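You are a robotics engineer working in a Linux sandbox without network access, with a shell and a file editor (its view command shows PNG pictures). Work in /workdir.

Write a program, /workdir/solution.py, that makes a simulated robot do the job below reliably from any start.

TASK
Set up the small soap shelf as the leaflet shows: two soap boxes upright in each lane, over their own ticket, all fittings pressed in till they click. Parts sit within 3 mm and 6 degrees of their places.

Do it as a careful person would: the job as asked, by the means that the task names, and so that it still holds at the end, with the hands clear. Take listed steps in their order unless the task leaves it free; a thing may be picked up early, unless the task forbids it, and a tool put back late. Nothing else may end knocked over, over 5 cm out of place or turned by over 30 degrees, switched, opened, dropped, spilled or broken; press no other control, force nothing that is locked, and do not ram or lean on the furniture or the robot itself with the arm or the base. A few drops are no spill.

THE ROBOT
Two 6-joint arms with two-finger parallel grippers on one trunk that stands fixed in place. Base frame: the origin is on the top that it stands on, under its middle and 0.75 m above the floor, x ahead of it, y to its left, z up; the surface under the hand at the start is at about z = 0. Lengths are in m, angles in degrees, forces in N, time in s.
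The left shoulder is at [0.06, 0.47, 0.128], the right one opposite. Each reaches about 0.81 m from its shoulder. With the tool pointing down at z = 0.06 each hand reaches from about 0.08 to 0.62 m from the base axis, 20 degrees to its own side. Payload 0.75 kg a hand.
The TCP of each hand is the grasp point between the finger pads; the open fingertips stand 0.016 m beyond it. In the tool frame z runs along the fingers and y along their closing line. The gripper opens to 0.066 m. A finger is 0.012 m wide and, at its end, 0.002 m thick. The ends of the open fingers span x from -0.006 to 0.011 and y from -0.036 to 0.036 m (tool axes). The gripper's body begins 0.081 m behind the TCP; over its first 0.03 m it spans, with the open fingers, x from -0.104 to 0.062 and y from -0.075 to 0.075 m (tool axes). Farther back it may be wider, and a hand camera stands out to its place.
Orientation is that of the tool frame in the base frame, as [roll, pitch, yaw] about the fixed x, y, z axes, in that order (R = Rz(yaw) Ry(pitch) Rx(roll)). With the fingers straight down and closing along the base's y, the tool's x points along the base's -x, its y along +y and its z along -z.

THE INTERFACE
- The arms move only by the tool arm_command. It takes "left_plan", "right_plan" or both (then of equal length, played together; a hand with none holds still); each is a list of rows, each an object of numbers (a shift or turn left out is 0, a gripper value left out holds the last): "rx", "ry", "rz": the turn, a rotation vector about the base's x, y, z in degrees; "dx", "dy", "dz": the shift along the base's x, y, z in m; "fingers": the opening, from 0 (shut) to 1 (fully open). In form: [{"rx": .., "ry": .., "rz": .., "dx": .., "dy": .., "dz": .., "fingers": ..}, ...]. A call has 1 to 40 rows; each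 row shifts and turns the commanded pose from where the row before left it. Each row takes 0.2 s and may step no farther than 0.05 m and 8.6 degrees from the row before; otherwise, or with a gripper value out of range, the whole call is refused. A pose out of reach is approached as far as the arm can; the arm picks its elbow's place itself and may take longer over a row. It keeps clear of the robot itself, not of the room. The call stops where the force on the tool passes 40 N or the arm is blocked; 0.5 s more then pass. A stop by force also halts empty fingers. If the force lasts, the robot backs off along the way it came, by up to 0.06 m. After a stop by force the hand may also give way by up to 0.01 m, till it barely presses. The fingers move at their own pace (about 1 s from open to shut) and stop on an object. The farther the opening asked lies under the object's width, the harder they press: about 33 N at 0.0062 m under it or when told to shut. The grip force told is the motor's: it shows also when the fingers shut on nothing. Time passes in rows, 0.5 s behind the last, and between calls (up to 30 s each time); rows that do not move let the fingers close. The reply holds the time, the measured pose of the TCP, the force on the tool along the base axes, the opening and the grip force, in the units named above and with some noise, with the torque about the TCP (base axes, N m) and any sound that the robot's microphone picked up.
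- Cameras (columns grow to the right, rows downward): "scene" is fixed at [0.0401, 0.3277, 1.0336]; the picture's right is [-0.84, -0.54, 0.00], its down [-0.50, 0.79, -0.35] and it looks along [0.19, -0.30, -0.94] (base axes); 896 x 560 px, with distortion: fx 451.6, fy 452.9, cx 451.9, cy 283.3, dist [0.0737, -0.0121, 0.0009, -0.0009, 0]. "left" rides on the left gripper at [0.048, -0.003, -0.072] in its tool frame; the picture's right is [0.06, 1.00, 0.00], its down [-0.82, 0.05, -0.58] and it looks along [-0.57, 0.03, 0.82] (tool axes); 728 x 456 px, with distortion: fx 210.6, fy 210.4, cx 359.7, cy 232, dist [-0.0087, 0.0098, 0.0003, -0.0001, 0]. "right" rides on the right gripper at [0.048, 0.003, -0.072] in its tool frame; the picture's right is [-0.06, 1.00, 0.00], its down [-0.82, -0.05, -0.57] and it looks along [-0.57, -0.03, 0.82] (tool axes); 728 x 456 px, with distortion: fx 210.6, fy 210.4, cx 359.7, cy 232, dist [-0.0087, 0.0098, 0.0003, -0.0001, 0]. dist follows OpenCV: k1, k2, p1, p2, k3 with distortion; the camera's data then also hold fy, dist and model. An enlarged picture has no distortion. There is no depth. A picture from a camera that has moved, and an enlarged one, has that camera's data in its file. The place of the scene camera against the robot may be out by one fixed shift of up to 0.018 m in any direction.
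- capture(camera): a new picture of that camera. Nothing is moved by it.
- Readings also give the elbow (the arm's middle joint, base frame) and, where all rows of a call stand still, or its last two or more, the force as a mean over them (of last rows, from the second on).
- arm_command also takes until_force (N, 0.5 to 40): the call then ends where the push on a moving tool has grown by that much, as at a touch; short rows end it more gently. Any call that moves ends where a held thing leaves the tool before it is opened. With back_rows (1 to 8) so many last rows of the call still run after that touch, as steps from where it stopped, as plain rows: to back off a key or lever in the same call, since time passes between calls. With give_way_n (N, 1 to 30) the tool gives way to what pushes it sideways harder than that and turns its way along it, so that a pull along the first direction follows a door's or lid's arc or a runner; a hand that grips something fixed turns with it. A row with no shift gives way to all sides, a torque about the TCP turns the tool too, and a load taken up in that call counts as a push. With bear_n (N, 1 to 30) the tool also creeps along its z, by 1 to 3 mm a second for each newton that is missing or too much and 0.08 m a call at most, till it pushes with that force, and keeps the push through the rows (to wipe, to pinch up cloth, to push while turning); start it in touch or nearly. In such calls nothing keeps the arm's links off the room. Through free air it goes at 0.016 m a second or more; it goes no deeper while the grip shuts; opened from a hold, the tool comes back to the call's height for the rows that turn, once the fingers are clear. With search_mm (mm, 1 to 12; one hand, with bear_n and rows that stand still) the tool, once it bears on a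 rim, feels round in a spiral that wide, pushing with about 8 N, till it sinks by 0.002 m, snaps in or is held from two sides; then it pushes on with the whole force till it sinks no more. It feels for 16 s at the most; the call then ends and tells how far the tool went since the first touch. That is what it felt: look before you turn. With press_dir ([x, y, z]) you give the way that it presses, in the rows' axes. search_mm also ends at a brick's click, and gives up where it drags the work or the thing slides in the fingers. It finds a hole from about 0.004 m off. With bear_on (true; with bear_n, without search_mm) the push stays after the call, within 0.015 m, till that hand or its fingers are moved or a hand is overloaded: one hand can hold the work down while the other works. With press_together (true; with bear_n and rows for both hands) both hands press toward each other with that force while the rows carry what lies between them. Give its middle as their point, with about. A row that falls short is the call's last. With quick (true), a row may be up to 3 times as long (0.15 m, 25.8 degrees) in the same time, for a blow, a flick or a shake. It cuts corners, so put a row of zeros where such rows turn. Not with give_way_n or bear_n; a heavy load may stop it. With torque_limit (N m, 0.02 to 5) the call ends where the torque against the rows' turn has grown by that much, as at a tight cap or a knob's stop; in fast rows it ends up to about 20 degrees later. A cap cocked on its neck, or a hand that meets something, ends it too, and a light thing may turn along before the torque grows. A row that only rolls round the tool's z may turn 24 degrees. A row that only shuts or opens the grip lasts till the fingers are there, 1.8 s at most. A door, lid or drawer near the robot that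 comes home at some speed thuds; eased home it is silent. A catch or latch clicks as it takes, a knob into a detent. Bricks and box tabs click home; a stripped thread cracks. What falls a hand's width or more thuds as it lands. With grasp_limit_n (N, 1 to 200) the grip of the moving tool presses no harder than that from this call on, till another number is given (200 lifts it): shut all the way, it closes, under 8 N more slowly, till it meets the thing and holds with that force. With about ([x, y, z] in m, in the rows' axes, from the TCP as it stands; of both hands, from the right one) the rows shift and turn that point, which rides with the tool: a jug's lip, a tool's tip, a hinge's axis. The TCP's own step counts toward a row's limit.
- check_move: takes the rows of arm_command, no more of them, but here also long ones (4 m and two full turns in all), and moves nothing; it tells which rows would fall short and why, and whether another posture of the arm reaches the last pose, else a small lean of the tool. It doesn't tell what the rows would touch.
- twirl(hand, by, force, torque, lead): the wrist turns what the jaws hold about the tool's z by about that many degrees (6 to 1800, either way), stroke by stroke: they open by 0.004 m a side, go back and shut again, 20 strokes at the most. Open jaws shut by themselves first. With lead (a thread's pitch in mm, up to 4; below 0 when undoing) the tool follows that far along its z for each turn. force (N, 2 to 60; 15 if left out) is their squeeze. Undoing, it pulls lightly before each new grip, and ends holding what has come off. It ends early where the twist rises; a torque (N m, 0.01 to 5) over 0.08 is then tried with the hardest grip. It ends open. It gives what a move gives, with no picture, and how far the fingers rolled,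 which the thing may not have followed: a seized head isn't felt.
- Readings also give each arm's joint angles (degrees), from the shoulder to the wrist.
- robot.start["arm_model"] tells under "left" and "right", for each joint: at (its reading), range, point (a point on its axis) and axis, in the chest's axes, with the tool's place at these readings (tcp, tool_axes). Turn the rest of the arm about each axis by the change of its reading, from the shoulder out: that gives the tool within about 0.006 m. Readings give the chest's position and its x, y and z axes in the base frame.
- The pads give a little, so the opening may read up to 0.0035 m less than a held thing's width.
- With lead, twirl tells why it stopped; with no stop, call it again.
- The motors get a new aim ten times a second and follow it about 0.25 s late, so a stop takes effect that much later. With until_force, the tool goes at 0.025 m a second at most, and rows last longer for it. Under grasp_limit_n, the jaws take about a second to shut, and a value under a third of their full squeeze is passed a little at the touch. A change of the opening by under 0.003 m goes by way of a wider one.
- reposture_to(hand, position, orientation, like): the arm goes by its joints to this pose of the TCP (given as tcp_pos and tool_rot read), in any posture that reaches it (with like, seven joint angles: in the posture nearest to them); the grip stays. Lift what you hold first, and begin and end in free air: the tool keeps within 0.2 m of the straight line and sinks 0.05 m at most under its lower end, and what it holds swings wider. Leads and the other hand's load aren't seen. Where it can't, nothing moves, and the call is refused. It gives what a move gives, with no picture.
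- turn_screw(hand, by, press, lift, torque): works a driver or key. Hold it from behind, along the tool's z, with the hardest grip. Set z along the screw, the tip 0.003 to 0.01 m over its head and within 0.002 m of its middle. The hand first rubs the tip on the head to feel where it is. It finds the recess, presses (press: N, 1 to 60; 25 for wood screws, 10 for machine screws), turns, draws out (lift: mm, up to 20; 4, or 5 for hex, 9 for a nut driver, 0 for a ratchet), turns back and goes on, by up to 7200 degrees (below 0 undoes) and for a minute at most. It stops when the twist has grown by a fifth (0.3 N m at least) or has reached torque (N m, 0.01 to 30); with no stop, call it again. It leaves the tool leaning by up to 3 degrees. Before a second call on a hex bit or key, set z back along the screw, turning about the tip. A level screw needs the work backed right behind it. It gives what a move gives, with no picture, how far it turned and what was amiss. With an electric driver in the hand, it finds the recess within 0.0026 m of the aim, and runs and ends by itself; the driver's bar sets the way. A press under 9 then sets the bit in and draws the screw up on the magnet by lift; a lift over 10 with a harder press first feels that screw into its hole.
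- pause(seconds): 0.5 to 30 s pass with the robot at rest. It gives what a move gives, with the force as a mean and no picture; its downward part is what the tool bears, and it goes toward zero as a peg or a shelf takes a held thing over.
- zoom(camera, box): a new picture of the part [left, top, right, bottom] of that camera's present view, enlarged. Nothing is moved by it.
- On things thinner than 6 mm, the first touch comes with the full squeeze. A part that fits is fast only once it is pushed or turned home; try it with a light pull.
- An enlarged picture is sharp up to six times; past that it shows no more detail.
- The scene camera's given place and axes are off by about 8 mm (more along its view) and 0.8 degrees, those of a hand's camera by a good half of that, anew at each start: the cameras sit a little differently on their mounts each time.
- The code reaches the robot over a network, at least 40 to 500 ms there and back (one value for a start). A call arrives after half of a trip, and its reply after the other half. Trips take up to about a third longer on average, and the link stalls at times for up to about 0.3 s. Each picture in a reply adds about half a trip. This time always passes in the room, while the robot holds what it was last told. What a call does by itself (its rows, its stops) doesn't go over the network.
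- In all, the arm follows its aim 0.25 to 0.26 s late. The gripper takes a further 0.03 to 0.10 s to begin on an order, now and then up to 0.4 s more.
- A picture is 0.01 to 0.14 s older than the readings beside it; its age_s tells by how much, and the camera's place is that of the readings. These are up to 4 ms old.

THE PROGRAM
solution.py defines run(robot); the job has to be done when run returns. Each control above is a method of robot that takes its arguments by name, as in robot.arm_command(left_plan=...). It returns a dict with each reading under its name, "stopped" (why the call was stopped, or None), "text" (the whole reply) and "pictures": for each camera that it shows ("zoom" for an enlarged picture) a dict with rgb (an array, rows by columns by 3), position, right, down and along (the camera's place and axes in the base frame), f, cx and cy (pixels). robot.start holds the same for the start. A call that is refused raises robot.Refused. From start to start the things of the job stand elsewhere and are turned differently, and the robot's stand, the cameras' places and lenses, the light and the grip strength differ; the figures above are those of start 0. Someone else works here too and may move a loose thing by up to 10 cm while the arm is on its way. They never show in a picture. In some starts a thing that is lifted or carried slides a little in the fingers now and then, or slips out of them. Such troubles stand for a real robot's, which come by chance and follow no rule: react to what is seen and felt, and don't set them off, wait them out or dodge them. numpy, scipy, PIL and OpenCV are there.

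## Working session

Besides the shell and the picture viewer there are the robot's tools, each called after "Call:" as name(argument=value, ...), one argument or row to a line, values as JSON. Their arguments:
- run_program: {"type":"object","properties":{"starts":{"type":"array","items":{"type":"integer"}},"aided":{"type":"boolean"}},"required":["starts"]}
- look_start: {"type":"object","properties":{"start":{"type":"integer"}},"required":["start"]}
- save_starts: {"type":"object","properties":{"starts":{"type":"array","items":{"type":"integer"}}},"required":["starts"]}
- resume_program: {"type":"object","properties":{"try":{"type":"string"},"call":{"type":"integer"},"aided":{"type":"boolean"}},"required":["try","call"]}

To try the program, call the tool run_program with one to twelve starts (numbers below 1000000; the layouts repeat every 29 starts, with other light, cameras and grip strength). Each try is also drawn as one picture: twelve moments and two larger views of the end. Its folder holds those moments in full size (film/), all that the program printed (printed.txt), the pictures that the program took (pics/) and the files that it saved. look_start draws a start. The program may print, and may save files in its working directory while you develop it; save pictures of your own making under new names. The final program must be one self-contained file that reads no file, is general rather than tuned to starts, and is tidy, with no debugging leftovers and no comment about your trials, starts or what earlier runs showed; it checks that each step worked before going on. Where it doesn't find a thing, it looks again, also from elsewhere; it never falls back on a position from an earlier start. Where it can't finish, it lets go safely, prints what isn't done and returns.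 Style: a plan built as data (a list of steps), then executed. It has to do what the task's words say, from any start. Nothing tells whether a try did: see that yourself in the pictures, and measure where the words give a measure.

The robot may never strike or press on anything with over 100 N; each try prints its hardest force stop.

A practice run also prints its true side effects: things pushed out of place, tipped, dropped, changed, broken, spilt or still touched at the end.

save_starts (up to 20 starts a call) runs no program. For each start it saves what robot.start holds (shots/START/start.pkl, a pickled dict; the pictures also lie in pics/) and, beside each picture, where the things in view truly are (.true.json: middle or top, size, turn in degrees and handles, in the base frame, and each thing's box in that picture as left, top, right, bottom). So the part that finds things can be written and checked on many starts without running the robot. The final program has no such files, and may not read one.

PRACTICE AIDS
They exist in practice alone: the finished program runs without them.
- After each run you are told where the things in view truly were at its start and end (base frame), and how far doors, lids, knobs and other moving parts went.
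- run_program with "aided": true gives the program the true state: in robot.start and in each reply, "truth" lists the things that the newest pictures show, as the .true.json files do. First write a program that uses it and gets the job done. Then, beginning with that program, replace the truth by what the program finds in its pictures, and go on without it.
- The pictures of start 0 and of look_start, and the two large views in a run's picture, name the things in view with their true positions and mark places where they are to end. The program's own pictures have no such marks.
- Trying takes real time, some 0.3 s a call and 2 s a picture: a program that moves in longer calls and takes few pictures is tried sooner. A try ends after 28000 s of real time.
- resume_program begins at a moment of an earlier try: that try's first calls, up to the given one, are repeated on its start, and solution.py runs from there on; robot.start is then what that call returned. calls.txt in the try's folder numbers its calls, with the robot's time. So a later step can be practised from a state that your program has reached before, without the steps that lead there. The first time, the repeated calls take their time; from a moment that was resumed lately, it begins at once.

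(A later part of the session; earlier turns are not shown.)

```bash
cd /workdir; sed -n 420,480p src/i_job.py; cat src/h_plan.py
```

```text
            self.pick(move)
            self.put(move.way, move.step)

    def carry_out(self, step):
        troubles, shaken = 0, False
        for _ in range(20):
            try:
                if shaken:
                    self.recover()
                shaken = False
                self.advance(step)
            except Trouble as trouble:
                print(f"At {step}: {trouble}.")
                DEV.trouble(self, trouble)
                self.world.mishaps += self.attempt
                self.attempt, troubles, shaken = [], troubles + 1, True
            if step in self.done:
                return
            if troubles > 9:
                break
        raise Trouble(f"{step} could not be placed")

    def inspect(self):
        """Look the shelf over; a step whose part is not seen in its place is not done."""
        views = list(self.look_at(self.busy, self.world.base[:3, 3], 3))
        for step in PLAN:
            *others, part = sorted(self.world.things, key=lambda thing: -np.linalg.norm(
                (self.world.base @ step.seat - thing.pose)[:3, 3]))
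            DEV.log('  inspect', step, round(agreement(views, part, others, 1.0), 2))
            if agreement(views, part, others, 1.0) < (0.2 if step.slot else 0.35):
                self.done.remove(step)

    def let_go(self):
        """Set down what is still held, and bring both hands clear."""
        for _ in range(3):
            try:
                self.get_clear()
                if self.load:
                    self.put(*ways_on(self.world, self.load, None))
                for arm in self.arms:
                    self.park(arm)
                return
            except Trouble as trouble:
                print(f"While letting go: {trouble}.")


def run(robot):
    job = Job(robot)
    try:
        job.survey()
        for step in PLAN:
            job.carry_out(step)
        job.inspect()
    except (Trouble, robot.Refused) as trouble:
        print(f"Giving up: {trouble}.")
    job.let_go()
    for step in PLAN:
        if step not in job.done:
            print(f"Not done: {step}.")
    print(f"{len(job.done)} of {len(PLAN)} parts are in place.")
# ---------------------------------------------------------------- choosing how to move a part

CARRY = 0.12                # height of the fingertips, and of what they hold, on the way
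TILTS = np.r_[-90:-20:10, -20:20:5, 20:91:10]
ASIDE = np.array([(0, 0)] + [spot for far in (8, 16, 28, 42) for spot in arc((0, 0), far, 0, 315, 8)]) * MM


@dataclass(frozen=True, eq=False)
class Hold:
    grip: Grip
    tool: np.ndarray        # the tool's pose in the part's frame
    cost: float = 0.0
    leeway: float = 0.0     # how much of the margins it may use up


@dataclass
class Move:
    arm: Arm
    thing: Thing
    hold: Hold
    take: list              # the tool's poses from above the part down to it
    opening: float          # of the fingers on that way
    way: list               # the part's poses from above its goal down to it
    step: Step = None       # what it completes; none for a stop on the table


@functools.lru_cache(None)
def holds(kind):
    """All the ways to hold a part with nothing but the pads touching it."""
    found = []
    for grip, sign, tilt in itertools.product(kind.grips, (1, -1), TILTS):
        closing = np.eye(3)[grip.axis] * sign
        axes = np.c_[np.cross(closing, grip.along), closing, grip.along] @ rot_y(tilt * DEG)
        tool = pose(np.array(grip.tips) * MM - axes @ TIPS, axes)
        shut, opened = (gap((gripper(opening), tool), (kind.shape, np.eye(4)), 5 * MM)
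                        for opening in (grip.width + 4, grip.width + 10))
        if shut > 0.9 * MM:
            eye = apply(tool, CAMERA)
            too_near = np.mean(np.linalg.norm(kind.shape.outline(eye)[0] - eye, axis=1) < NEAREST)
            found.append(Hold(grip, tool, grip.cost + 2 * (1 - opened / (5 * MM)) ** 2 + 6 * too_near ** 2))
    return found


def suits(hold, rest):
    """Whether a hold comes from above, and clear of the table, when the part lies like this."""
    tool = rest @ hold.tool
    return tool[2, 2] < -0.55 and apply(tool, gripper(hold.grip.opening).corners)[:, 2].min() > 2 * MM


@functools.lru_cache(None)
def stages(kind):
    """The ways to lie from which a part can be stood up: each with the number of moves that this
    takes, and the holds for the first of them."""
    found, left = [(kind.shape.rests[0], 0, [])], kind.shape.rests[1:]
    for moves in (1, 2):
        useful = [hold for hold in holds(kind) if any(suits(hold, rest) for rest, *_ in found)]
        for rest in left:
            if onward := [hold for hold in useful if suits(hold, rest)]:
                found.append((rest, moves, onward))
        left = [rest for rest in left if not any(rest is stage[0] for stage in found)]
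    return found


def way_down(kind, placed):
    """The poses of a part on its way down to the table."""
    top = np.ptp(apply(placed, kind.shape.corners)[:, 2])
    return [raised(placed, height) for height in (max(top - 8 * MM, 40 * MM), 20 * MM, 8 * MM, 0)]


def rise(kind, placed, hold):
    """How far the fingers must rise from a hold to be well above the part."""
    top = apply(placed, kind.shape.corners)[:, 2].max()
    return max(top + 18 * MM - apply(placed @ hold.tool, TIPS)[2], 45 * MM)


def rising(kind, placed, hold, up=(0, 0, 1)):
    return [shifted(placed, np.multiply(up, far)) for far in (rise(kind, placed, hold) / up[2], 20 * MM, 0)]


def strain(arm, tool, fine=True):
    """How awkward a pose is for an arm; infinite out of reach. A stretched arm is poor at fine work."""
    slant = math.degrees(math.acos(min(-tool[2, 2], 1)))
    if slant > 62:
        return np.inf
    q = arm.backward(tool)
    spare = arm.spare(q) / DEG
    if spare < 1.5:
        return np.inf
    return ((slant / 32) ** 2 + max(1 - spare / 14, 0) ** 2 * 2 + (q[5] / np.pi) ** 2 * 0.3
            + fine * (max(62 - q[2] / DEG, 0) / 14) ** 2)


def within_reach(arm, placed, tool):
    """A part's pose, leant towards the shoulder if the arm that holds it needs that."""
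    across = np.cross((0, 0, 1), unit((arm.shoulder - placed[:3, 3]) * (1, 1, 0)))
    for lean in (0, 4, 8, 12):
        leant = pose(placed[:3, 3], cv2.Rodrigues(across * lean * DEG)[0] @ placed[:3, :3])
        if arm.backward(leant @ tool)[2] > LOWEST[2] + 12 * DEG:
            break
    return leant


def squeeze(world, arm, tools, opening, ignore, leeway):
    """How cramped some poses are; infinite where one of them touches."""
    least = 8 * MM
    for tool in tools:
        least = min(least, world.arm_clearance(arm, arm.backward(tool), opening, ignore))
        if least < -leeway:
            return np.inf
    return (1 - least / (8 * MM)) ** 2 * 2


def climb(world, arm, tool, opening, thing=None, held=None):
    """Postures from a pose up to carrying height, as steep as reach and room allow; none if it is shut in."""
    lowest = apply(tool, TIPS)[2] if held is None else apply(tool @ held, thing.kind.shape.corners)[:, 2].min()
    path, height = [arm.backward(tool)], max(CARRY - lowest, 0)
    needed = min(world.arm_clearance(arm, path[0], opening, thing, held), 0) - 0.1 * MM
    count = int(np.ceil(height / (25 * MM)))
    for _ in range(count):
        for aside in ASIDE:
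            higher = shifted(tool, (*aside, height / count))
            q = arm.backward(higher)
            if arm.spare(q) > DEG and world.arm_clearance(arm, q, opening, thing, held) > needed:
                break
        else:
            return None
        path, tool = path + [q], higher
    return path


class Option:
    """A hold at one end of a move. Whether it has room is worked out only when asked."""

    def __init__(self, world, arm, thing, hold, way, opening, extra=0.0):
        self.world, self.arm, self.thing, self.hold = world, arm, thing, hold
        self.way, self.opening = way, opening
        tool = way[-1] @ hold.tool
        self.strain = strain(arm, tool)
        if self.strain < np.inf:
            self.way = [within_reach(arm, way[0], hold.tool), *way[1:]]
            self.strain = max(self.strain, *(strain(arm, stop @ hold.tool, False) for stop in self.way[:2]))
            self.strain += hold.cost / 2 + extra + 1.5 * sum(
                np.less(apart(tool, mishap), (25 * MM, 14 * DEG)).all() for mishap in world.mishaps)

    def cost(self):
        tools = [stop @ self.hold.tool for stop in self.way[::-1]]
        cost = self.strain + squeeze(self.world, self.arm, tools, self.opening, self.thing, self.hold.leeway)
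        free = cost < np.inf and climb(self.world, self.arm, tools[-1], self.opening, self.thing,
                                       inverse(self.hold.tool))
        return cost if free else np.inf


def take_options(world, arms, thing, placed):
    """Ways to take a part; where they are poor, also with the fingers leaning, which tip it a little."""
    options, top = [], apply(placed, thing.kind.shape.corners)[:, 2].max()
    for leans in ((0,), (-8, 8), (-16, 16), (-22, 22)):
        for arm, hold, lean in itertools.product(arms, holds(thing.kind), leans):
            grip = hold.grip
            tips, axis = np.array(grip.tips) * MM, np.cross(placed[2, :3], np.eye(3)[grip.axis])
            tipped = placed @ pose(tips) @ from_twist(np.r_[0, 0, 0, axis * lean * DEG]) @ pose(-tips)
            opening = grip.opening + 2 * round((top - apply(placed, tips)[2]) / MM * abs(lean) * DEG)
            up = unit((0, 0, 1) - placed[:3, grip.axis] * placed[2, grip.axis])
            if (tipped @ hold.tool)[2, 2] < -0.4 and up[2] > 0.6 and opening <= FULL_OPENING:
                options.append(Option(world, arm, thing, hold, rising(thing.kind, tipped, hold, up), opening,
                                      abs(lean) / 6))
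        options = [option for option in options if option.strain < np.inf]
        if cheapest([[option] for option in options], 2.5)[1]:
            break
    return options


def seat_options(world, arms, thing, step, choice):
    turns = [np.eye(4)] + [flat(0, 0, np.pi)] * thing.kind.two_faced
    options = (Option(world, arm, thing, hold, [world.base @ step.seat @ stop @ turn for stop in step.way],
                      step.opening(hold.grip))
               for arm in arms for hold in choice for turn in turns)
    return [option for option in options if option.strain < np.inf]


def pairs(takes, puts):
    """The moves that use one arm and one hold at both ends."""
    by_hold = {}
    for put in puts:
        by_hold.setdefault((put.arm, put.hold), []).append(put)
    return [(take, put) for take in takes for put in by_hold.get((take.arm, take.hold), ())]


def cheapest(chains, limit=np.inf):
    """The chain of options that costs least, with its cost."""
    best = (limit, None)
    for bound, chain in sorted(((sum(o.strain for o in chain), chain) for chain in chains),
                               key=lambda item: item[0]):
        if bound >= best[0]:
            break
        for option in chain:
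            bound += option.cost - option.strain
            if bound >= best[0]:
                break
        else:
            best = (bound, chain)
    return best


def free_places(world, thing):
    """Where on the table a thing could stand, each with how crowded it is there."""
    spots = np.array(list(itertools.product(np.arange(0.14, 0.6, 0.04), np.arange(-0.38, 0.4, 0.04), [0])))
    room = np.full(len(spots), 0.09)
    for shape, placed in world.fixed + [other.body for other in world.things if other is not thing]:
        room = np.minimum(room, shape.distance(apply(inverse(placed), spots + (0, 0, CELL))))
    return [(flat(x, y, yaw * DEG), (0.09 - free) * 20)
            for (x, y, _), free in zip(spots, room) if free > 0.03 for yaw in range(0, 360, 30)]


def best_of(options, count, limit):
    chosen = []
    for option in sorted(options, key=lambda option: option.strain):
        if len(chosen) < count and option.strain < limit and option.cost < limit:
            chosen.append(option)
    return chosen


def stop_over(world, later, thing, takes, rest, onward, limit, keep_off):
    """The cheapest move to the table after which one of the onward holds can take the part later on."""
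    ranked = []
    for spot, crowding in free_places(world, thing) if takes and onward else ():
        if keep_off is None or np.linalg.norm(spot[:3, 3] - keep_off) > 0.17:
            placed = spot @ rest
            first = min(take.cost + strain(take.arm, placed @ take.hold.tool) for take in takes)
            if first < limit:
                second = min(cost + strain(arm, placed @ hold.tool) for arm, hold, cost in onward)
                ranked.append((crowding + first + second, crowding, placed))
    best = (limit, None)
    for rank, (bound, crowding, placed) in enumerate(sorted(ranked, key=lambda item: item[0])[:600]):
        if bound >= best[0] - 0.3 or (best[1] and rank > 60):
            break
        if world.clearance((thing.kind.shape, raised(placed, MM)), thing, table=False) < 12 * MM:
            continue
        down = way_down(thing.kind, placed)
        first, chain = cheapest(pairs(takes, [
            Option(world, take.arm, thing, take.hold, down, take.hold.grip.opening, crowding)
            for take in takes]), best[0])
        if chain:
            second, goes_on = cheapest(
                ([Option(later, arm, thing, hold, rising(thing.kind, placed, hold), hold.grip.opening, cost)]
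                 for arm, hold, cost in onward), best[0] - first)
            if goes_on:
                best = (first + second, as_move(*chain))
    return best


def relay(world, later, arms, thing, step, limit, keep_off=None):
    """The cheapest move to a stop on the table from which a part can later go to its place.

    A fallen part that cannot be stood up at once is turned part of the way."""
    takes, best = take_options(world, arms, thing, thing.pose), (limit, None)
    for rest, moves, choice in stages(thing.kind)[:1 if thing.upright else None]:
        if moves:
            onward = [(arm, hold, 5 * moves) for arm in arms for hold in choice]
        else:
            onward = [(arm, put.hold, put.cost) for arm in arms for put in best_of(
                seat_options(later, [arm], thing, step, holds(thing.kind)), 5, limit)]
        fitting = best_of([take for take in takes if suits(take.hold, rest)], 14, limit)
        best = min(best, stop_over(world, later, thing, fitting, rest, onward, best[0], keep_off),
                   key=lambda found: found[0])
    return best


def as_move(take, put, step=None):
    return Move(take.arm, take.thing, take.hold, [stop @ take.hold.tool for stop in take.way],
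                take.opening, put.way, step)


def easiest_take(world, arms, thing):
    return cheapest([option] for option in take_options(world, arms, thing, thing.pose))[0]


def fetching(world, arms, thing, limit, keep_off=None):
    """A move that brings a part to where it is easy to take when its turn comes."""
    step, later = world.at_turn_of(thing.kind)
    return relay(world, later, arms, thing, step, limit, keep_off)[1]


def early_move(world, arms):
    """A move for a part that the shelf would hem in before its turn, if there is one."""
    for thing in world.loose:
        then = easiest_take(world.at_turn_of(thing.kind)[1], arms, thing)
        if then > 4 and then > easiest_take(world, arms, thing) + 2:
            move = fetching(world, arms, thing, 20)
            if move:
                return move


def next_move(world, arms, step):
    """The best move towards a step: straight to its place, to a stop on the table, or making room."""
    parts = [thing for thing in world.loose if thing.kind is step.kind]
    parts = [thing for thing in parts if gap(thing.body, (BASE, world.base)) < 3 * MM
             or thing.middle[2] > 0.055 or not thing.upright] or parts
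    cost, chain = cheapest([pair for thing in parts if thing.upright for pair in pairs(
        take_options(world, arms, thing, thing.pose), seat_options(world, arms, thing, step, holds(step.kind)))])
    move = chain and as_move(*chain, step)
    for thing in parts:
        if cost > 4:
            longer, first = relay(world, world, arms, thing, step, min(cost - 2, 20))
            if first:
                cost, move = longer + 2, first
    for thing in parts:
        for other in sorted(world.loose, key=lambda other: np.linalg.norm(other.middle - thing.middle))[1:5]:
            if not move and easiest_take(
                    world.having([t for t in world.things if t is not other]), arms, thing) < np.inf:
                move = fetching(world, arms, other, 20, thing.middle)
    return move


def tipped_for(hold, kind, rest, angle):
    """A way to lie, tipped up on an edge so that the fingers point more steeply down."""
    axis = unit(np.cross((rest @ hold.tool)[:3, 2], (0, 0, -1)))
    placed = from_twist(np.r_[0, 0, 0, axis * angle]) @ rest
    return raised(placed, -apply(placed, kind.shape.corners)[:, 2].min())


def ways_on(world, load, step):
    """The way for a part that is in the hand already: to a step's place, or else to the table.

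    If it sits so crookedly that it cannot be laid flat, it is set down on an edge."""
    arm, thing, kind = load.arm, load.thing, load.thing.kind
    hold = Hold(load.grip, inverse(load.pose), leeway=1.5 * MM)
    if step:
        _, chain = cheapest([option] for option in seat_options(world, [arm], thing, step, [hold]))
        if chain:
            return chain[0].way, step
    for angle in np.arange(0, 70, 10) * DEG:
        rests = [(tipped_for(hold, kind, rest, angle), moves) for rest, moves, _ in stages(kind)]
        places = [(spot @ rest, crowding + 5 * moves) for rest, moves in rests if suits(hold, rest)
                  for spot, crowding in free_places(world, thing)]
        _, chain = cheapest(
            [Option(world, arm, thing, hold, way_down(kind, placed), load.grip.opening, cost)]
            for placed, cost in places + load.stop_over
            if world.clearance((kind.shape, raised(placed, MM)), thing, table=False) > 12 * MM)
        if chain:
            return chain[0].way, None
    raise Trouble(f"there is no room to set the {kind.name} down")


def route(world, arm, start, goal, opening, thing=None, held=None):
    """Postures that lead from one to another clear of everything, as directly as can be."""
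    def room(path):
        least = 0.02
        for a, b in zip(path, path[1:]):
            for q in np.linspace(a, b, int(np.abs((b - a) * (2, 2, 2, 1, 1, 0.5)).max() / (6 * DEG)) + 2)[1:-1]:
                least = min(least, world.arm_clearance(arm, q, opening, thing, held))
        return least

    def drawn_in(q):
        return np.r_[q[0], PARKED[1:5], q[5]]

    middle = (start + goal) / 2
    paths = [[start, goal], [start, arm.backward(raised(arm.forward(middle), 0.04)), goal],
             [start, middle - (12 * DEG, 0, 0, 0, 0, 0), goal],
             [start, drawn_in(middle), goal], [start, drawn_in(start), drawn_in(goal), goal]]
    rooms = []
    for path in paths:
        rooms.append(room(path) if min(map(arm.spare, path[1:-1]), default=1) > 0 else -1)
        if rooms[-1] > 8 * MM:
            break
    if max(rooms) < min(world.arm_clearance(arm, start, opening, thing, held), 0) - 4 * MM:
        raise NoWay(f"no free way for the {arm.side} arm")
    return paths[int(np.argmax(rooms))][1:]


def vantages(world, arm, target, count, besides=()):
    """Some postures, unlike each other and those besides, from which the camera sees a point."""
    found = []
    for yaw, tilt, lean, side, far in itertools.product(
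            range(0, 360, 24), (-30, -15, 0, 20), (-15, 0, 15), (-0.6, 0, 0.6), (0.24, 0.3)):
        axes = pointing_down(yaw * DEG, tilt * DEG, lean * DEG)
        tool = pose(target - axes @ apply(arm.mount, unit(np.array([side, -0.55, 1])) * far), axes)
        if tool[2, 3] > CARRY + 0.03 and arm.spare(q := arm.backward(tool)) > 5 * DEG:
            found.append(q)
    chosen = []
    while found and len(chosen) < count:
        others = np.array([*besides, *chosen] or [PARKED])
        unlike = np.linalg.norm((np.array(found)[:, None] - others) * (2, 2, 2, 2, 2, 0.6), axis=2).min(1)
        q = found.pop(int(unlike.argmax()))
        if world.arm_clearance(arm, q, FULL_OPENING) > 15 * MM:
            chosen.append(q)
    return sorted(chosen, key=lambda q: q[5])
```

```bash
cd /workdir; cat src/f_find.py src/g_world.py
```

```text
# ---------------------------------------------------------------- finding loose parts

SURE = 0.86                 # a score that leaves no doubt


def nearest_views(views, point, count=8):
    """The pictures that show a point from nearest."""
    near = sorted((view for view in views if view.sees(view.project(point))),
                  key=lambda view: np.linalg.norm(view.pose[:3, 3] - point))
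    return [view for view in near[:count] if np.linalg.norm(view.pose[:3, 3] - point) < 0.55]


def blobs(view, colour, fixed, things, on_table=True):
    """Patches of a colour that nothing known explains, each with how promising it is."""
    unknown = ~grown(view.paint([thing.body for thing in things] + fixed * (colour == "white")), 3)
    patch = cv2.morphologyEx(np.uint8(view.mask(colour) & unknown), cv2.MORPH_CLOSE, np.ones((3, 3)))
    count, labels, stats, centres = cv2.connectedComponentsWithStats(patch)
    for k in np.flatnonzero(stats[1:, 4] > 25) + 1:
        at = view.ground(centres[k], 0.02)
        far = np.linalg.norm(at - view.pose[:3, 3])
        pixel = far / view.focal[0] * view.rays(centres[k]).dot(view.rays(centres[k])) ** -0.75
        free = all(shape.distance(apply(inverse(placed), at + (0, 0, 0.01))) > 0 for shape, placed in fixed)
        if free and far < 0.5 and 1e-4 < stats[k, 4] * pixel ** 2 < 0.012:
            blob = labels == k
            round_it = view.mask("table")[grown(blob, 5) & ~grown(blob, 2)].mean()
            if round_it > 0.15 or not on_table:
                yield round_it - 2 * far, view, blob, centres[k]


def guesses(view, blob, centre, kinds, floor=0.0, count=4):
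    """The things, resting at some height, whose silhouettes fit a blob best."""
    x, y, wide, high = cv2.boundingRect(np.uint8(blob))
    half = int(0.9 * max(wide, high)) + 6
    corner, scale = np.int32(centre) - half, 32 / half
    window = np.array([[scale, 0, 0], [0, scale, 0]]) - np.c_[np.zeros((2, 2)), (corner - 0.5) * scale + 0.5]
    own, table = (cv2.warpAffine(np.float32(m), window, (64, 64)) for m in (blob, view.mask("table")))
    found = []
    for kind in kinds:
        for rest in kind.rests:
            middle = apply(rest, kind.shape.middle) + (0, 0, floor)
            at = view.ground(centre, middle[2])
            options = []
            for yaw in np.arange(0, 180 if kind.two_faced and rest is kind.rests[0] else 360, 12) * DEG:
                placed = flat(*at[:2], yaw, floor) @ pose(middle * (-1, -1, 0)) @ rest
                shade = np.float32(view.paint([(kind.shape, placed)], corner, (64, 64), scale))
                hit, miss = (cv2.matchTemplate(np.pad(m, 10), shade, cv2.TM_CCORR) for m in (own, table))
                overlap = hit / (own.sum() + 0.7 * miss + 0.3 * (shade.sum() - hit))
                row, column = np.unravel_index(overlap.argmax(), overlap.shape)
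                moved = view.ground(centre + (np.array([column, row]) - 10) / scale, middle[2]) - at
                options.append((overlap.max(), Thing(kind, shifted(placed, moved))))
            values = np.array([value for value, _ in options])
            peaks = (values >= np.roll(values, 1)) & (values >= np.roll(values, -1))
            found += [(value + 0.08 * (rest is kind.rests[0]), thing)
                      for (value, thing), peak in zip(options, peaks) if peak and value > 0.45]
    return [thing for _, thing in sorted(found, key=lambda item: -item[0])[:count]]


def agreement(views, thing, others, unseen=0.0):
    """How well the pictures bear a thing out, from 0 to 1; near to unseen where others hide it."""
    near = [other.body for other in others if np.linalg.norm(other.middle - thing.middle) < 0.2]
    scores, weights = [], []
    for view in views:
        pixels = view.project(apply(thing.pose, thing.kind.shape.corners))
        low, high = np.clip(np.int32([pixels.min(0) - 12, pixels.max(0) + 12]), 0, view.size)
        if (high - low).min() < 4:
            continue
        window = np.s_[low[1]:high[1], low[0]:high[0]]
        far = np.linalg.norm(thing.middle - view.pose[:3, 3])
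        shown = ~view.blind[window] & ~grown(view.paint(near, low, high - low), 1)
        shade = view.paint([thing.body], low, high - low) > 0
        step = int(np.clip(MM * view.focal[0] / far, 1, 3))
        inside, ring = shade & shown, grown(shade, 4 * step) & ~grown(shade, step) & shown
        if inside.sum() > 20 and ring.any():
            own, table = view.mask(thing.kind.colour)[window], view.mask("table")[window]
            hit, miss = own[inside].mean(), table[inside].mean()
            scores.append(hit / (0.3 + 0.7 * (hit + miss)) * (1 - 0.8 * own[ring].mean()))
            weights.append(inside.sum() / shade.sum() / far)
    return (np.dot(scores, weights) + 0.5 * unseen) / (sum(weights) + 0.5)


def best_guess(views, patch, kinds, things):
    """The thing that explains a blob best in all the pictures, and its score."""
    best = (0.0, None)
    for thing in guesses(*patch, kinds):
        near = nearest_views(views, thing.middle)
        if agreement(near, thing, things) > 0.2:
            for reach, turn, step in ((21, 12, 3), (9, 3, 1.5)):
                thing.pose = slide_to_edges(near, thing.kind.traces, thing.pose, (),
                                            reach * MM, turn * DEG, step * MM)
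            score = agreement(near, thing, things) + 0.03 * thing.upright
            best = max(best, (score, thing), key=lambda item: item[0])
    return best


def wanting(things):
    return [kind for kind in KINDS if sum(thing.kind is kind for thing in things) < kind.count]


def find_things(views, fixed, others, least=0.65):
    """The parts that the pictures show besides the others, each with its score."""
    found, doubtful = {}, {}

    def keep(thing, score):
        if all(gap(thing.body, body) > -5 * MM for body in fixed + [t.body for t in [*others, *found]]):
            found[thing] = score

    for colour in dict.fromkeys(kind.colour for kind in KINDS):
        patches = [patch for view in views for patch in blobs(view, colour, fixed, others)]
        tried = np.zeros((0, 3))
        for _, view, blob, centre in sorted(patches, key=lambda patch: -patch[0]):
            things, at = [*others, *found], view.ground(centre, 0.02)
            if (grown(view.paint([thing.body for thing in things]), 3)[blob].mean() > 0.5
                    or (np.linalg.norm(tried - at, axis=1) < 0.05).sum() > 3):
                continue
            score, thing = best_guess(views, (view, blob, centre),
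                                      [kind for kind in KINDS if kind.colour == colour], things)
            if score > SURE:
                keep(thing, score)
            else:
                tried = np.vstack([tried, at])
                if score > least:
                    doubtful[thing] = score
    for thing in sorted(doubtful, key=doubtful.get, reverse=True):
        things = [*others, *found]
        if thing.kind in wanting(things) and agreement(nearest_views(views, thing.middle), thing, things) > least:
            keep(thing, doubtful[thing])
    return found


# ---------------------------------------------------------------- finding a part that has moved or fallen

def tumbled(views, eye, guess, things):
    """Poses like a guess for a thing that may lean on others or lie on top of them, with their scores."""
    kind, middle, ray = guess.kind, guess.kind.shape.middle, guess.middle - eye
    start = max((Thing(kind, shifted(guess.pose, ray * up / ray[2])) for up in np.arange(-0.01, 0.05, 0.01)),
                key=lambda thing: agreement(views, thing, things))
    if agreement(views, start, things) < 0.3:
        return
    hiders = [thing for thing in things if np.linalg.norm(thing.middle - start.middle) < 0.15]
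    for tilt in [(0, 0), *arc((0, 0), 30 * DEG, 0, 270, 4)]:
        axis = np.r_[tilt, 0] @ start.pose[:3, :3]
        tilted = start.pose @ pose(middle) @ from_twist(np.r_[0, 0, 0, axis]) @ pose(-middle)
        fit = fit_edges(views, kind.traces, tilted, spread(20 * MM, 30 * DEG, about=middle), hiders,
                        (14, 14, 10, 7, 5, 3, 2, 1.5))
        thing = Thing(kind, fit.pose)
        yield (agreement(views, thing, things) + fit.support) / 2, thing


def settled(thing):
    """The same thing at rest on the table, if it very nearly is."""
    shape = thing.kind.shape
    for rest in shape.rests:
        up = thing.pose[:3, :3] @ rest[2, :3]
        placed = pose(thing.middle) @ from_twist(np.r_[0, 0, 0, np.cross(up, (0, 0, 1))])
        placed = placed @ pose(rotation=thing.pose[:3, :3]) @ pose(-shape.middle)
        lowest = apply(placed, shape.corners)[:, 2].min()
        if up[2] > math.cos(6 * DEG) and abs(lowest) < 5 * MM:
            return Thing(thing.kind, raised(placed, -lowest))
    return thing


def right_way_up(views, box):
    """A box turned as its label tells, whose upper half bears the bold name; none if in doubt."""
    across, heights = np.meshgrid(np.arange(-16, 17, 2), np.arange(5, 47.1, 0.5))
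    evidence = 1.6 * box.pose[2, 2]
    for view in views:
        facing = unit(apply(inverse(box.pose), view.pose[:3, 3]) - box.kind.shape.middle)[1]
        pixels = view.project(apply(box.pose, np.dstack([across, 0 * across + 15 * np.sign(facing), heights]) * MM))
        if abs(facing) > 0.25 and view.sees(pixels).all():
            pale = sample(view.rgb, pixels).min(2).mean(1)
            blank = cv2.morphologyEx(pale[None], cv2.MORPH_CLOSE, np.ones((1, 21)))[0]
            above = heights[:, 0] - heights[np.convolve(blank, np.ones(51), "same").argmax(), 0]
            evidence += (blank - pale) @ (np.clip(above / 3, -1, 1) * (abs(above) < 11)) / (blank.max() + 1)
    if abs(evidence) > 1.4:
        return box if evidence > 0 else Thing(box.kind, box.pose @ pose(2 * box.kind.shape.middle, rot_y(np.pi)))


def find_fallen(views, fixed, others, kind):
    """A part of some kind that the pictures show besides the others, however it lies; none if in doubt."""
    best, tried = (0.66, None), np.zeros((0, 3))
    patches = [patch for view in views for patch in blobs(view, kind.colour, fixed, others, on_table=False)]
    for _, view, blob, centre in sorted(patches, key=lambda patch: -patch[0]):
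        at = view.ground(centre, 0.02)
        if best[0] < 0.82 and len(tried) < 12 and (np.linalg.norm(tried - at, axis=1) < 0.05).sum() < 3:
            tried = np.vstack([tried, at])
            on_base = gap((kind.shape, pose(at)), fixed[-1]) < 0
            for guess in guesses(view, blob, centre, [kind], 0.04 * on_base):
                for score, thing in tumbled(nearest_views(views, guess.middle), view.pose[:3, 3], guess, others):
                    DEV.tumbled(thing, score)
                    if score > best[0] and all(gap(thing.body, other.body) > -5 * MM for other in others):
                        best = (score, settled(thing))
    return best[1]


def find_changes(views, fixed, others):
    """The parts that have been moved or have fallen. Boxes are apt to end up leaning on something."""
    found = [thing for thing, score in find_things(views, fixed, others).items()
             if score > SURE or thing.kind not in BOXES.values()]
    for kind in wanting(others + found):
        found += filter(None, [find_fallen(views, fixed, others + found, kind)])
    return list(filter(None, (right_way_up(views, thing) if thing.kind in BOXES.values() else thing
                              for thing in found)))
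# ---------------------------------------------------------------- what stands on the table

CELL = 5 * MM
CELL_X, CELL_Y, CELL_Z = (np.arange(*span, CELL) for span in ((-0.06, 0.86), (-0.7, 0.86), (0, 0.15)))
CELLS = np.stack(np.meshgrid(CELL_X, CELL_Y, [0.0], indexing="ij"), -1)[:, :, 0]
STAND = Shape(
    [prism(arc((0, 0), 55, 0, 315, 8), (0, 60), 2), block((-200, 32), both(32), (0, 600))]
    + [solid for y in both(SHOULDER[1] / MM) for solid in (
        prism(arc((SHOULDER[0] / MM, y), 108, 22.5, 337.5, 8), (0, 22), 2),
        prism(arc((SHOULDER[0] / MM, y), 96, 22.5, 337.5, 8), (0, 160), 2))], spacing=12 * MM)


def room(back, left, foot, span):
    """The two walls, and the leaflet that leans back from its foot (mm)."""
    return Shape([block((back, back + 100), (-900, left), (0, 700)),
                  block((-300, back), (left, left + 100), (0, 700)),
                  prism([(foot, 0), (foot + 140, 265), (back, 265), (back, 0)], span, 1)], spacing=12 * MM)


def table_counts(views, points):
    """In how many pictures the table shows at each point, or behind it."""
    counts = np.zeros(points.shape[:-1], int)
    for view in views:
        pixels = view.project(points)
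        near = np.linalg.norm(points - view.pose[:3, 3], axis=-1) < 0.7
        counts += near & view.sees(pixels) & pick_pixels(~grown(~view.mask("table"), 1), pixels)
    return counts


def bare_cells(views):
    return cv2.morphologyEx(np.uint8(table_counts(views, CELLS) > 0), cv2.MORPH_OPEN, np.ones((3, 3))) > 0


class World:
    """The room, the base and the parts, as far as they are known."""

    def __init__(self):
        self.room = room(630, 585, 440, (-300, 350))        # the space that is safe until it is seen
        self.base, self.things = None, []
        self.clutter = np.zeros((0, 3))
        self.caution = 1.0                                  # the share of the usual margins that is kept
        self.mishaps = []                                   # the tool's poses at which a move has failed

    @property
    def fixed(self):
        base = [] if self.base is None else [(BASE, self.base)]
        return [(self.room, np.eye(4)), (STAND, np.eye(4))] + base

    @property
    def loose(self):
        return [thing for thing in self.things if not thing.fitted]

    def near(self, point, besides=None, reach=0.2):
        return [thing for thing in self.things
                if thing is not besides and np.linalg.norm(thing.middle - point) < reach]

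    def add(self, thing):
        """Take in a part that is found late, and so was taken for clutter."""
        self.things.append(thing)
        self.clutter = self.clutter[thing.kind.shape.distance(apply(inverse(thing.pose), self.clutter)) > 0.03]

    def having(self, things):
        other = copy.copy(self)
        other.things = things
        return other

    def at_turn_of(self, kind):
        """The last step for a kind of part, and the world as it will be by then."""
        index = max(k for k, step in enumerate(PLAN) if step.kind is kind)
        left = [thing for thing in self.loose if any(step.kind is thing.kind for step in PLAN[index:])]
        return PLAN[index], self.having(
            left + [Thing(step.kind, self.base @ step.seat, True) for step in PLAN[:index]])

    def measure_room(self, views):
        """The walls and the leaflet stand where the bare table ends."""
        bare = bare_cells(views)
        left = np.median(np.where(bare, CELL_Y, 0).max(1)[(CELL_X > 0.25) & (CELL_X < 0.6)])
        ends = np.where(bare, CELL_X[:, None], 0).max(0)
        within = (CELL_Y > -0.45) & (CELL_Y < left - 0.05)
        back = np.percentile(ends[within], 75)
        short = np.r_[0, within & (ends < back - 0.1), 0]
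        runs = np.flatnonzero(np.diff(short)).reshape(-1, 2)
        first, last = max(runs, key=lambda run: run[1] - run[0], default=(0, 1))
        self.room = room(back / MM, left / MM, np.percentile(ends[first:last], 70) / MM,
                         CELL_Y[[first, last]] / MM)

    def measure_clutter(self, views):
        """Whatever else hides the table is in the way too."""
        bodies = self.fixed + [thing.body for thing in self.things]
        hidden = np.zeros(CELLS.shape[:2], int)
        for view in views:
            pixels = view.project(CELLS)
            hidden += view.sees(pixels) & ~pick_pixels(grown(view.paint(bodies), 3), pixels)
        spots = CELLS[cv2.morphologyEx(np.uint8((hidden > 1) & ~bare_cells(views)), cv2.MORPH_OPEN,
                                       np.ones((2, 2))) > 0]
        for shape, placed in bodies:
            spots = spots[shape.distance(apply(inverse(placed), spots + (0, 0, CELL))) > 0.02]
        self.clutter = (spots[:, None] + CELL_Z[:, None] * (0, 0, 1)).reshape(-1, 3)
        self.carve(views)

    def carve(self, views):
        """There is no clutter where a view of the table passes, and none that floats."""
        points = self.clutter[table_counts(views, self.clutter) == 0]
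        cells = tuple(np.rint((points - CELLS[0, 0]) / CELL).astype(int).T)
        filled = np.zeros((len(CELL_X), len(CELL_Y), len(CELL_Z)), bool)
        filled[cells] = True
        heaps = label(filled, np.ones((3, 3, 3)))[0]
        self.clutter = points[np.isin(heaps[cells], heaps[..., 0])]

    def clearance(self, body, ignore=None, table=True):
        """How much room a placed shape has beyond the margin that each neighbour calls for."""
        shape, placed = body
        margins = zip(self.fixed, (10 * MM, 8 * MM, 1 * MM))
        margins = [*margins, *((thing.body, (1 if thing.fitted else 4) * MM)
                               for thing in self.things if thing is not ignore)]
        least = min(gap(body, other) - margin * self.caution for other, margin in margins)
        if table:
            least = min(least, apply(placed, shape.corners)[:, 2].min() - 2 * MM)
        near = self.clutter[(np.abs(self.clutter - placed[:3, 3]) < 0.2).all(1)]
        return min(least, shape.nearest(apply(inverse(placed), near), 0.03) - 6 * MM * self.caution)

    def arm_clearance(self, arm, q, opening, ignore=None, held=None):
        """The same for an arm, whose gripper must also keep off its links.

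        With held, the part that is ignored is in the hand, at that pose in the tool's frame."""
        tool, (elbow, corner) = arm.forward(q), arm.elbow(q)
        wrist = tool[:3, 3] - tool[:3, 2] * HAND
        links = np.vstack([np.linspace(arm.shoulder, elbow, 10),
                           np.linspace(elbow, wrist + unit(elbow - wrist) * 0.105, 8)])
        hand = gripper(opening)
        bodies = [(hand, tool)] + ([] if held is None else [(ignore.kind.shape, tool @ held)])
        return min(*(self.clearance(body, ignore) for body in bodies),
                   self.room.nearest(np.r_[links, [corner]], 0.1) - 0.045,
                   hand.nearest(apply(inverse(tool), links), 0.1) - 0.025)
```

```bash
cd /workdir; cat src/d_arm.py src/e_base.py
```

```text
# ---------------------------------------------------------------- an arm

class Trouble(Exception):
    """Something did not go as it should; the step is tried again."""


class NoWay(Trouble):
    """A move cannot be made, and was not begun."""


SHOULDER = np.array([0.06, 0.47, 0.128])
UPPER_ARM, FOREARM, HAND = np.array([0.05955, 0, 0.3]), 0.3, 0.1997
TOOL_AXES = rot_y(np.pi / 2)
LOWEST = np.array([-25, -45, 26, -100, 15, -168]) * DEG
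HIGHEST = np.array([140, 66, 165, 100, 120, 168]) * DEG
STIFFNESS = np.array([43, 265, 227, 10, 37, 10])                  # N m per radian
FULL_OPENING, FINGERTIP = 66, 16                                  # mm
TIPS = np.array([3.75, 0, FINGERTIP]) * MM                        # their middle, in the tool's frame
CAMERA = np.array([47.6, 0, -72.3]) * MM
PARKED = np.array([12, -8, 84, 0, 104, 0]) * DEG
BODY = [block(both(26), both(76), (-116, -81)), block((26, 64), both(12), (-98, -70)),
        block((-104, -26), both(32), (-150, -81)), block(both(38), both(38), (-235, -116))]


def finger(opening, side, grow=0.0):
    sections = ((FINGERTIP + grow, -1.5, 9, 0, 2), (-34, -18.5, 20, 4, 23), (-56, -27, 24, 6, 29),
                (-81, -22, 18, 8, 29))
    return Solid([(x, side * (opening / 2 + y), z) for z, back, front, inner, outer in sections
                  for x in (back - grow, front + grow) for y in (inner - grow, outer + grow)])


@functools.lru_cache(None)
def fingers(opening, grow=0.0):
    return Shape([finger(opening, side, grow) for side in (-1, 1)], spacing=4 * MM)


@functools.lru_cache(None)
def gripper(opening):
    return Shape(fingers(opening).solids + BODY, spacing=5 * MM)


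def pointing_down(yaw, tilt=0.0, lean=0.0):
    """Tool axes with the camera facing yaw, and the fingers tilted that way and leant aside."""
    return rot_z(yaw) @ rot_y(-tilt) @ rot_x(lean) @ np.diag([-1.0, 1, -1])


def dead_band(q):
    """The motor aims at which weight and friction leave an arm at rest: their middle and half range."""
    lever = UPPER_ARM[2] * math.sin(q[1] + 0.2) + FOREARM * math.sin(q[1] + q[2])
    return (q - np.array([0, 3.8 * lever, 0, 0, 0, 0]) * DEG,
            np.array([0.15, 0.23 + 1.8 * lever, 0.42, 0.1, 0.18, 0.13]) * DEG)


class Arm:
    """Joint angles here are true ones: the readings plus the offsets that calibration finds."""

    def __init__(self, robot, side):
        self.robot, self.side = robot, side
        self.sign = 1 if side == "right" else -1
        self.shoulder = SHOULDER * [1, -self.sign, 1]
        self.usual_mount = flat(0, 0, 0.06 * self.sign) @ pose(CAMERA, rot_z(np.pi / 2) @ rot_x(-35.1 * DEG))
        self.mount, self.offsets = self.usual_mount, np.zeros(6)
        self.mounts_told = []       # how far from the usual one each picture has it, by the noisy readings
        self.gains = np.ones(3)
        self.clicks = []            # what it has heard: "snap" as a fitting takes, "pop" as one lets go
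        self.looked = []            # the postures in which it has taken a look round
        self.note(robot.start)
        self.aim = dead_band(self.read)[0]

    # kinematics

    def elbow(self, q):
        """The elbow's axis, and the corner where the upper arm bends towards it."""
        turn = rot_z(self.sign * q[0]) @ rot_y(q[1])
        return self.shoulder + turn @ UPPER_ARM, self.shoulder + turn[:, 2] * UPPER_ARM[2]

    def forward(self, q):
        turn = rot_z(self.sign * q[0]) @ rot_y(q[1])
        elbow = self.shoulder + turn @ UPPER_ARM
        turn = turn @ rot_y(q[2] - np.pi / 2)
        wrist = elbow + turn[:, 0] * FOREARM
        turn = turn @ rot_x(self.sign * q[3]) @ rot_y(q[4]) @ rot_x(self.sign * q[5])
        return pose(wrist + turn[:, 0] * HAND, turn @ TOOL_AXES)

    def backward(self, tool):
        axes = tool[:3, :3] @ TOOL_AXES.T
        x, y, z = tool[:3, 3] - axes[:, 0] * HAND - self.shoulder
        upper, bend = math.hypot(*UPPER_ARM[::2]), math.atan2(*UPPER_ARM[::2])
        far = min(max(math.sqrt(x * x + y * y + z * z), 0.02), upper + FOREARM - 1e-9)
        shoulder = (math.atan2(math.hypot(x, y), z) - bend
                    - math.acos((upper ** 2 + far ** 2 - FOREARM ** 2) / (2 * upper * far)))
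        elbow = bend + math.acos((far ** 2 - upper ** 2 - FOREARM ** 2) / (2 * upper * FOREARM))
        waist = math.atan2(y, x)
        m = (rot_z(waist) @ rot_y(shoulder + elbow - np.pi / 2)).T @ axes
        return np.array([self.sign * waist, shoulder, elbow, self.sign * math.atan2(m[1, 0], -m[2, 0]),
                         math.acos(min(m[0, 0], 1)), self.sign * math.atan2(m[0, 1], m[0, 2])])

    def spare(self, q):
        """How far a posture is from the nearest joint limit; below zero beyond it."""
        read = q - self.offsets
        return min((read - LOWEST).min(), (HIGHEST - read).min())

    def posture(self, tool):
        q = self.backward(tool)
        if self.spare(q) < -5 * DEG:
            raise Trouble(f"out of the {self.side} arm's reach")
        return q

    def jacobian(self, q):
        here = self.forward(q)
        moved = [self.forward(q + step) for step in np.eye(6) * 1e-5]
        return np.array([np.r_[m[:3, 3] - here[:3, 3], turn_between(here, m)] for m in moved]).T / 1e-5

    def sparing(self, q, shoulder):
        """A posture with the shoulder left at an angle, if a slight tilt of the fingers makes up for it."""
        axis = rot_z(self.sign * q[0])[:, 1]
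        rates = np.linalg.solve(self.jacobian(q), np.r_[np.cross(self.forward(q)[:3, 2] * 0.02, axis), axis])
        return q + rates * (shoulder - q[1]) / rates[1] if abs(shoulder - q[1]) < abs(rates[1]) * DEG else q

    # readings

    def note(self, reply):
        self.reply = reply
        turn = Rotation.from_euler("xyz", reply[self.side + "_tool_rot"], degrees=True)
        self.read = self.backward(pose(reply[self.side + "_tcp_pos"], turn.as_matrix()))
        self.force = np.array(reply[self.side + "_force"])
        self.opening = reply[self.side + "_gripper_width"] / MM
        self.clicks += re.findall("snap|pop", reply.get("text", "").partition("heard:")[2])

    @property
    def clicked(self):
        return self.clicks[-1:] == ["snap"]

    @property
    def joints(self):
        return self.read + self.offsets

    @property
    def tool(self):
        return self.forward(self.joints)

    def look(self):
        view = View(self.robot.capture(camera=self.side)["pictures"][self.side], self.gains)
        self.mounts_told.append(to_twist(inverse(self.forward(self.read) @ self.usual_mount) @ view.pose))
        told = self.usual_mount @ from_twist(np.median(self.mounts_told, 0))
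        view.read = self.read = self.backward(view.pose @ inverse(told))
        view.arm, view.opening = self, self.opening
        self.locate(view)
        return view

    def locate(self, view):
        """Give a picture its true pose, and blind it where the fingers are."""
        view.tool = self.forward(view.read + self.offsets)
        view.pose = view.tool @ self.mount
        grow = 5.0 if self.mount is self.usual_mount else 1.5
        view.blind = view.empty | (view.paint([(fingers(round(view.opening), grow), view.tool)]) > 0)

    # moves

    def rows(self, aims, pace):
        rows, last = [], self.forward(self.aim)
        for begin, end in zip([self.aim] + aims, aims):
            for count in itertools.count(max(1, int(np.abs(end - begin).max() / (12 * DEG)))):
                poses = [last] + [self.forward(begin + (end - begin) * (k + 1) / count)
                                  for k in range(count)]
                steps = np.array([np.r_[b[:3, 3] - a[:3, 3], turn_between(a, b) / DEG]
                                  for a, b in zip(poses, poses[1:])])
                if (np.linalg.norm(steps[:, :3], axis=1).max() <= pace
                        and np.linalg.norm(steps[:, 3:], axis=1).max() <= 8.4):
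                    break
            rows += [dict(zip(("dx", "dy", "dz", "rx", "ry", "rz"), map(float, s))) for s in steps]
            last = poses[-1]
        return rows

    def command(self, rows):
        for first in range(0, len(rows), 40):
            self.note(self.robot.arm_command(**{self.side + "_plan": rows[first:first + 40]}))
            if self.reply["stopped"]:
                self.aim = self.read
                raise Trouble(self.reply["stopped"].partition(";")[0])

    def go(self, path, opening=None, pace=0.04, touching=False):
        """Move through some postures, aiming each joint as far beyond them as its friction needs."""
        at, aims = self.read, []
        middle, half = dead_band(at)
        slack = np.clip((self.aim - middle) / half, -1, 1)
        for q in path:
            shoulder = at[1] + self.offsets[1]
            if (q[1] - shoulder) * slack[1] < 0 and not touching:
                q = self.sparing(q, shoulder)
            step = q - self.offsets - at
            moves = np.abs(step) > 0.08 * DEG
            at, slack = at + step * moves, np.where(moves, np.sign(step), slack)
            middle, half = dead_band(at)
            aims.append(middle + half * slack)
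        rows = self.rows(aims, pace) + [{"dz": 0.0}] * (3 if pace > 0.03 else 1)
        if opening is not None:
            rows[0]["fingers"] = opening / FULL_OPENING
        self.command(rows)
        self.aim = aims[-1] if touching else aims[-1] + 0.6 * (self.read - at)

    def leaning(self, force):
        """The change of aim that adds a force on what the hand touches."""
        return np.dot(force, self.jacobian(self.joints)[:3]) / STIFFNESS

    def push(self, tool, force):
        """Aim for a pose with all friction taken up, and so far beyond as to press straight down."""
        middle, half = dead_band(self.posture(tool) - self.offsets)
        lean = self.leaning((0, 0, -force))
        aim = middle + half * np.sign(lean.round(4)) + lean
        self.command(self.rows([aim], 0.004))
        self.aim = aim

    def wiggle(self, force):
        """Lean to all sides in turn, which works a part down a chamfer that it is stuck on."""
        aims = [self.aim + self.leaning((x, y, 0)) for x, y in arc((0, 0), force, 0, 315, 8)]
        self.command(self.rows(aims + [self.aim], 0.015))

    def relax(self, force=0.0):
        """Stop pushing, but for a little force straight down, without moving."""
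        middle, half = dead_band(self.read)
        aim = np.clip(self.aim, middle - half, middle + half) + self.leaning((0, 0, -force))
        self.command(self.rows([aim], 0.01))
        self.aim = aim

    def release(self, opening):
        """Open the fingers just as the last of the push fades."""
        aim = dead_band(self.read)[0]
        self.command(self.rows([aim], 0.04) + [{"fingers": opening / FULL_OPENING}])
        self.aim = aim

    def line(self, *goals, start=None):
        """The postures along straight lines through some tool poses."""
        path, last = [], self.tool if start is None else start
        for goal in goals:
            count = int(apart(last, goal)[0] / 0.02) + 1
            path += [self.posture(between(last, goal, (k + 1) / count)) for k in range(count)]
            last = goal
        return path

    def set_fingers(self, opening):
        self.command([{"fingers": opening / FULL_OPENING}])
# ---------------------------------------------------------------- the base, and calibration by it

def locate_base(view, guess, reach, slots=SLOTS, hiders=()):
    """Fit the base in one picture, starting from a guess that may be off by reach."""
    traces = base_traces(slots)
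    if reach > 4 * MM:
        guess = slide_to_edges([view], traces, guess, hiders, reach, min(reach * 4, 8 * DEG),
                               max(reach / 12, 1.5 * MM))
    reaches = (8, 6, 4, 3, 2, 1.2, 0.8) if reach > 15 * MM else (3, 2, 1.2, 0.8)
    eye = apply(inverse(guess), view.pose[:3, 3])
    return fit_edges([view], traces, guess, spread(reach / 2, reach * 2, about=eye), hiders, reaches)


def search_base(views):
    """The empty base's pose, by matching its pattern to the pictures as seen from above."""
    cell = 4 * MM
    grid = np.stack(np.meshgrid(np.arange(-0.12, 0.76, cell), np.arange(-0.6, 0.6, cell), [DECK * MM],
                                indexing="ij"), -1)[:, :, 0]
    u, v = np.abs(np.mgrid[-47:48, -47:48] * cell / MM)
    pattern = np.float32((u < 164) & (v < 94)) - 2 * ((u < 152) & (v < 82))
    u, v = np.mgrid[-47:48, -47:48] * cell / MM
    for middle_u, middle_v, wide, long in SLOTS:
        pattern[(abs(u - middle_u) < wide / 2) & (abs(v - middle_v) < long / 2)] = 1.5
    pattern = np.float32(pattern - pattern.sum() / np.count_nonzero(pattern) * (pattern != 0))
    turned = {yaw: cv2.warpAffine(pattern, cv2.getRotationMatrix2D((47, 47), yaw, 1), (95, 95))
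              for yaw in range(0, 360, 5)}
    matches = []
    for view in views:
        pixels = view.project(grid)
        level = sample(view.map("bright"), pixels)
        seen = view.sees(pixels) & (np.linalg.norm(grid - view.pose[:3, 3], axis=-1) < 0.5)
        around = cv2.blur(level * seen, (15, 15)) / (cv2.blur(np.float32(seen), (15, 15)) + 1e-3)
        relief = np.float32(np.clip((level - around) * 4, -1, 1) * seen)
        scores = {yaw: cv2.filter2D(relief, -1, kernel) for yaw, kernel in turned.items()}
        yaw = max(scores, key=lambda angle: scores[angle].max())
        x, y, _ = grid.reshape(-1, 3)[scores[yaw].argmax()]
        matches.append((scores[yaw].max(), view, flat(x, y, yaw * DEG)))
    fits = [locate_base(view, guess @ flat(0, 0, turn), 24 * MM)
            for _, view, guess in sorted(matches, key=lambda m: -m[0])[:3] for turn in (0, np.pi)]
    best = max(fits, key=lambda fit: fit.count * fit.support ** 3)
    if best.support < 0.7:
        raise Trouble("the base is not to be seen")
    return flat(*best.pose[:2, 3], yaw_of(best.pose))


def calibrate(arms, base, sightings):
    """Set the arms' joint offsets and camera mounts so that all sightings of the base agree.

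    A sighting is a picture, the base's pose in its camera and a weight. Returns the base's pose."""
    scale = np.r_[np.tile([3 * DEG] * 6 + [3 * MM, 4 * MM, 7 * MM] + [0.5 * DEG] * 3, 2), 0.1, 0.1, 0.5]

    def misses(values):
        values = values * scale
        for arm, own in zip(arms, values[:24].reshape(2, 12)):
            arm.offsets, arm.mount = own[:6], arm.usual_mount @ from_twist(own[6:])
        placed = base @ flat(*values[24:])
        return np.array([weight @ to_twist(inverse(
            view.arm.forward(view.read + view.arm.offsets) @ view.arm.mount @ seen) @ placed)
            for view, seen, weight in sightings]), placed

    def residuals(values):
        miss = misses(values)[0]
        return np.r_[(miss / (1 + (miss ** 2).sum(1, keepdims=True) / 30) ** 0.25).ravel(), values]

    return misses(least_squares(residuals, np.zeros(27), max_nfev=25).x)[1]


def sighting(view, fit):
    eye = apply(inverse(fit.pose), view.pose[:3, 3])
    doubt = (np.linalg.inv(fit.weight / 4 + spread(0.1, 1.0))
             + np.linalg.inv(spread(0.7 * MM, 0.15 * DEG, about=eye)))
    return view, inverse(view.pose) @ fit.pose, np.linalg.cholesky(np.linalg.inv(doubt)).T
```

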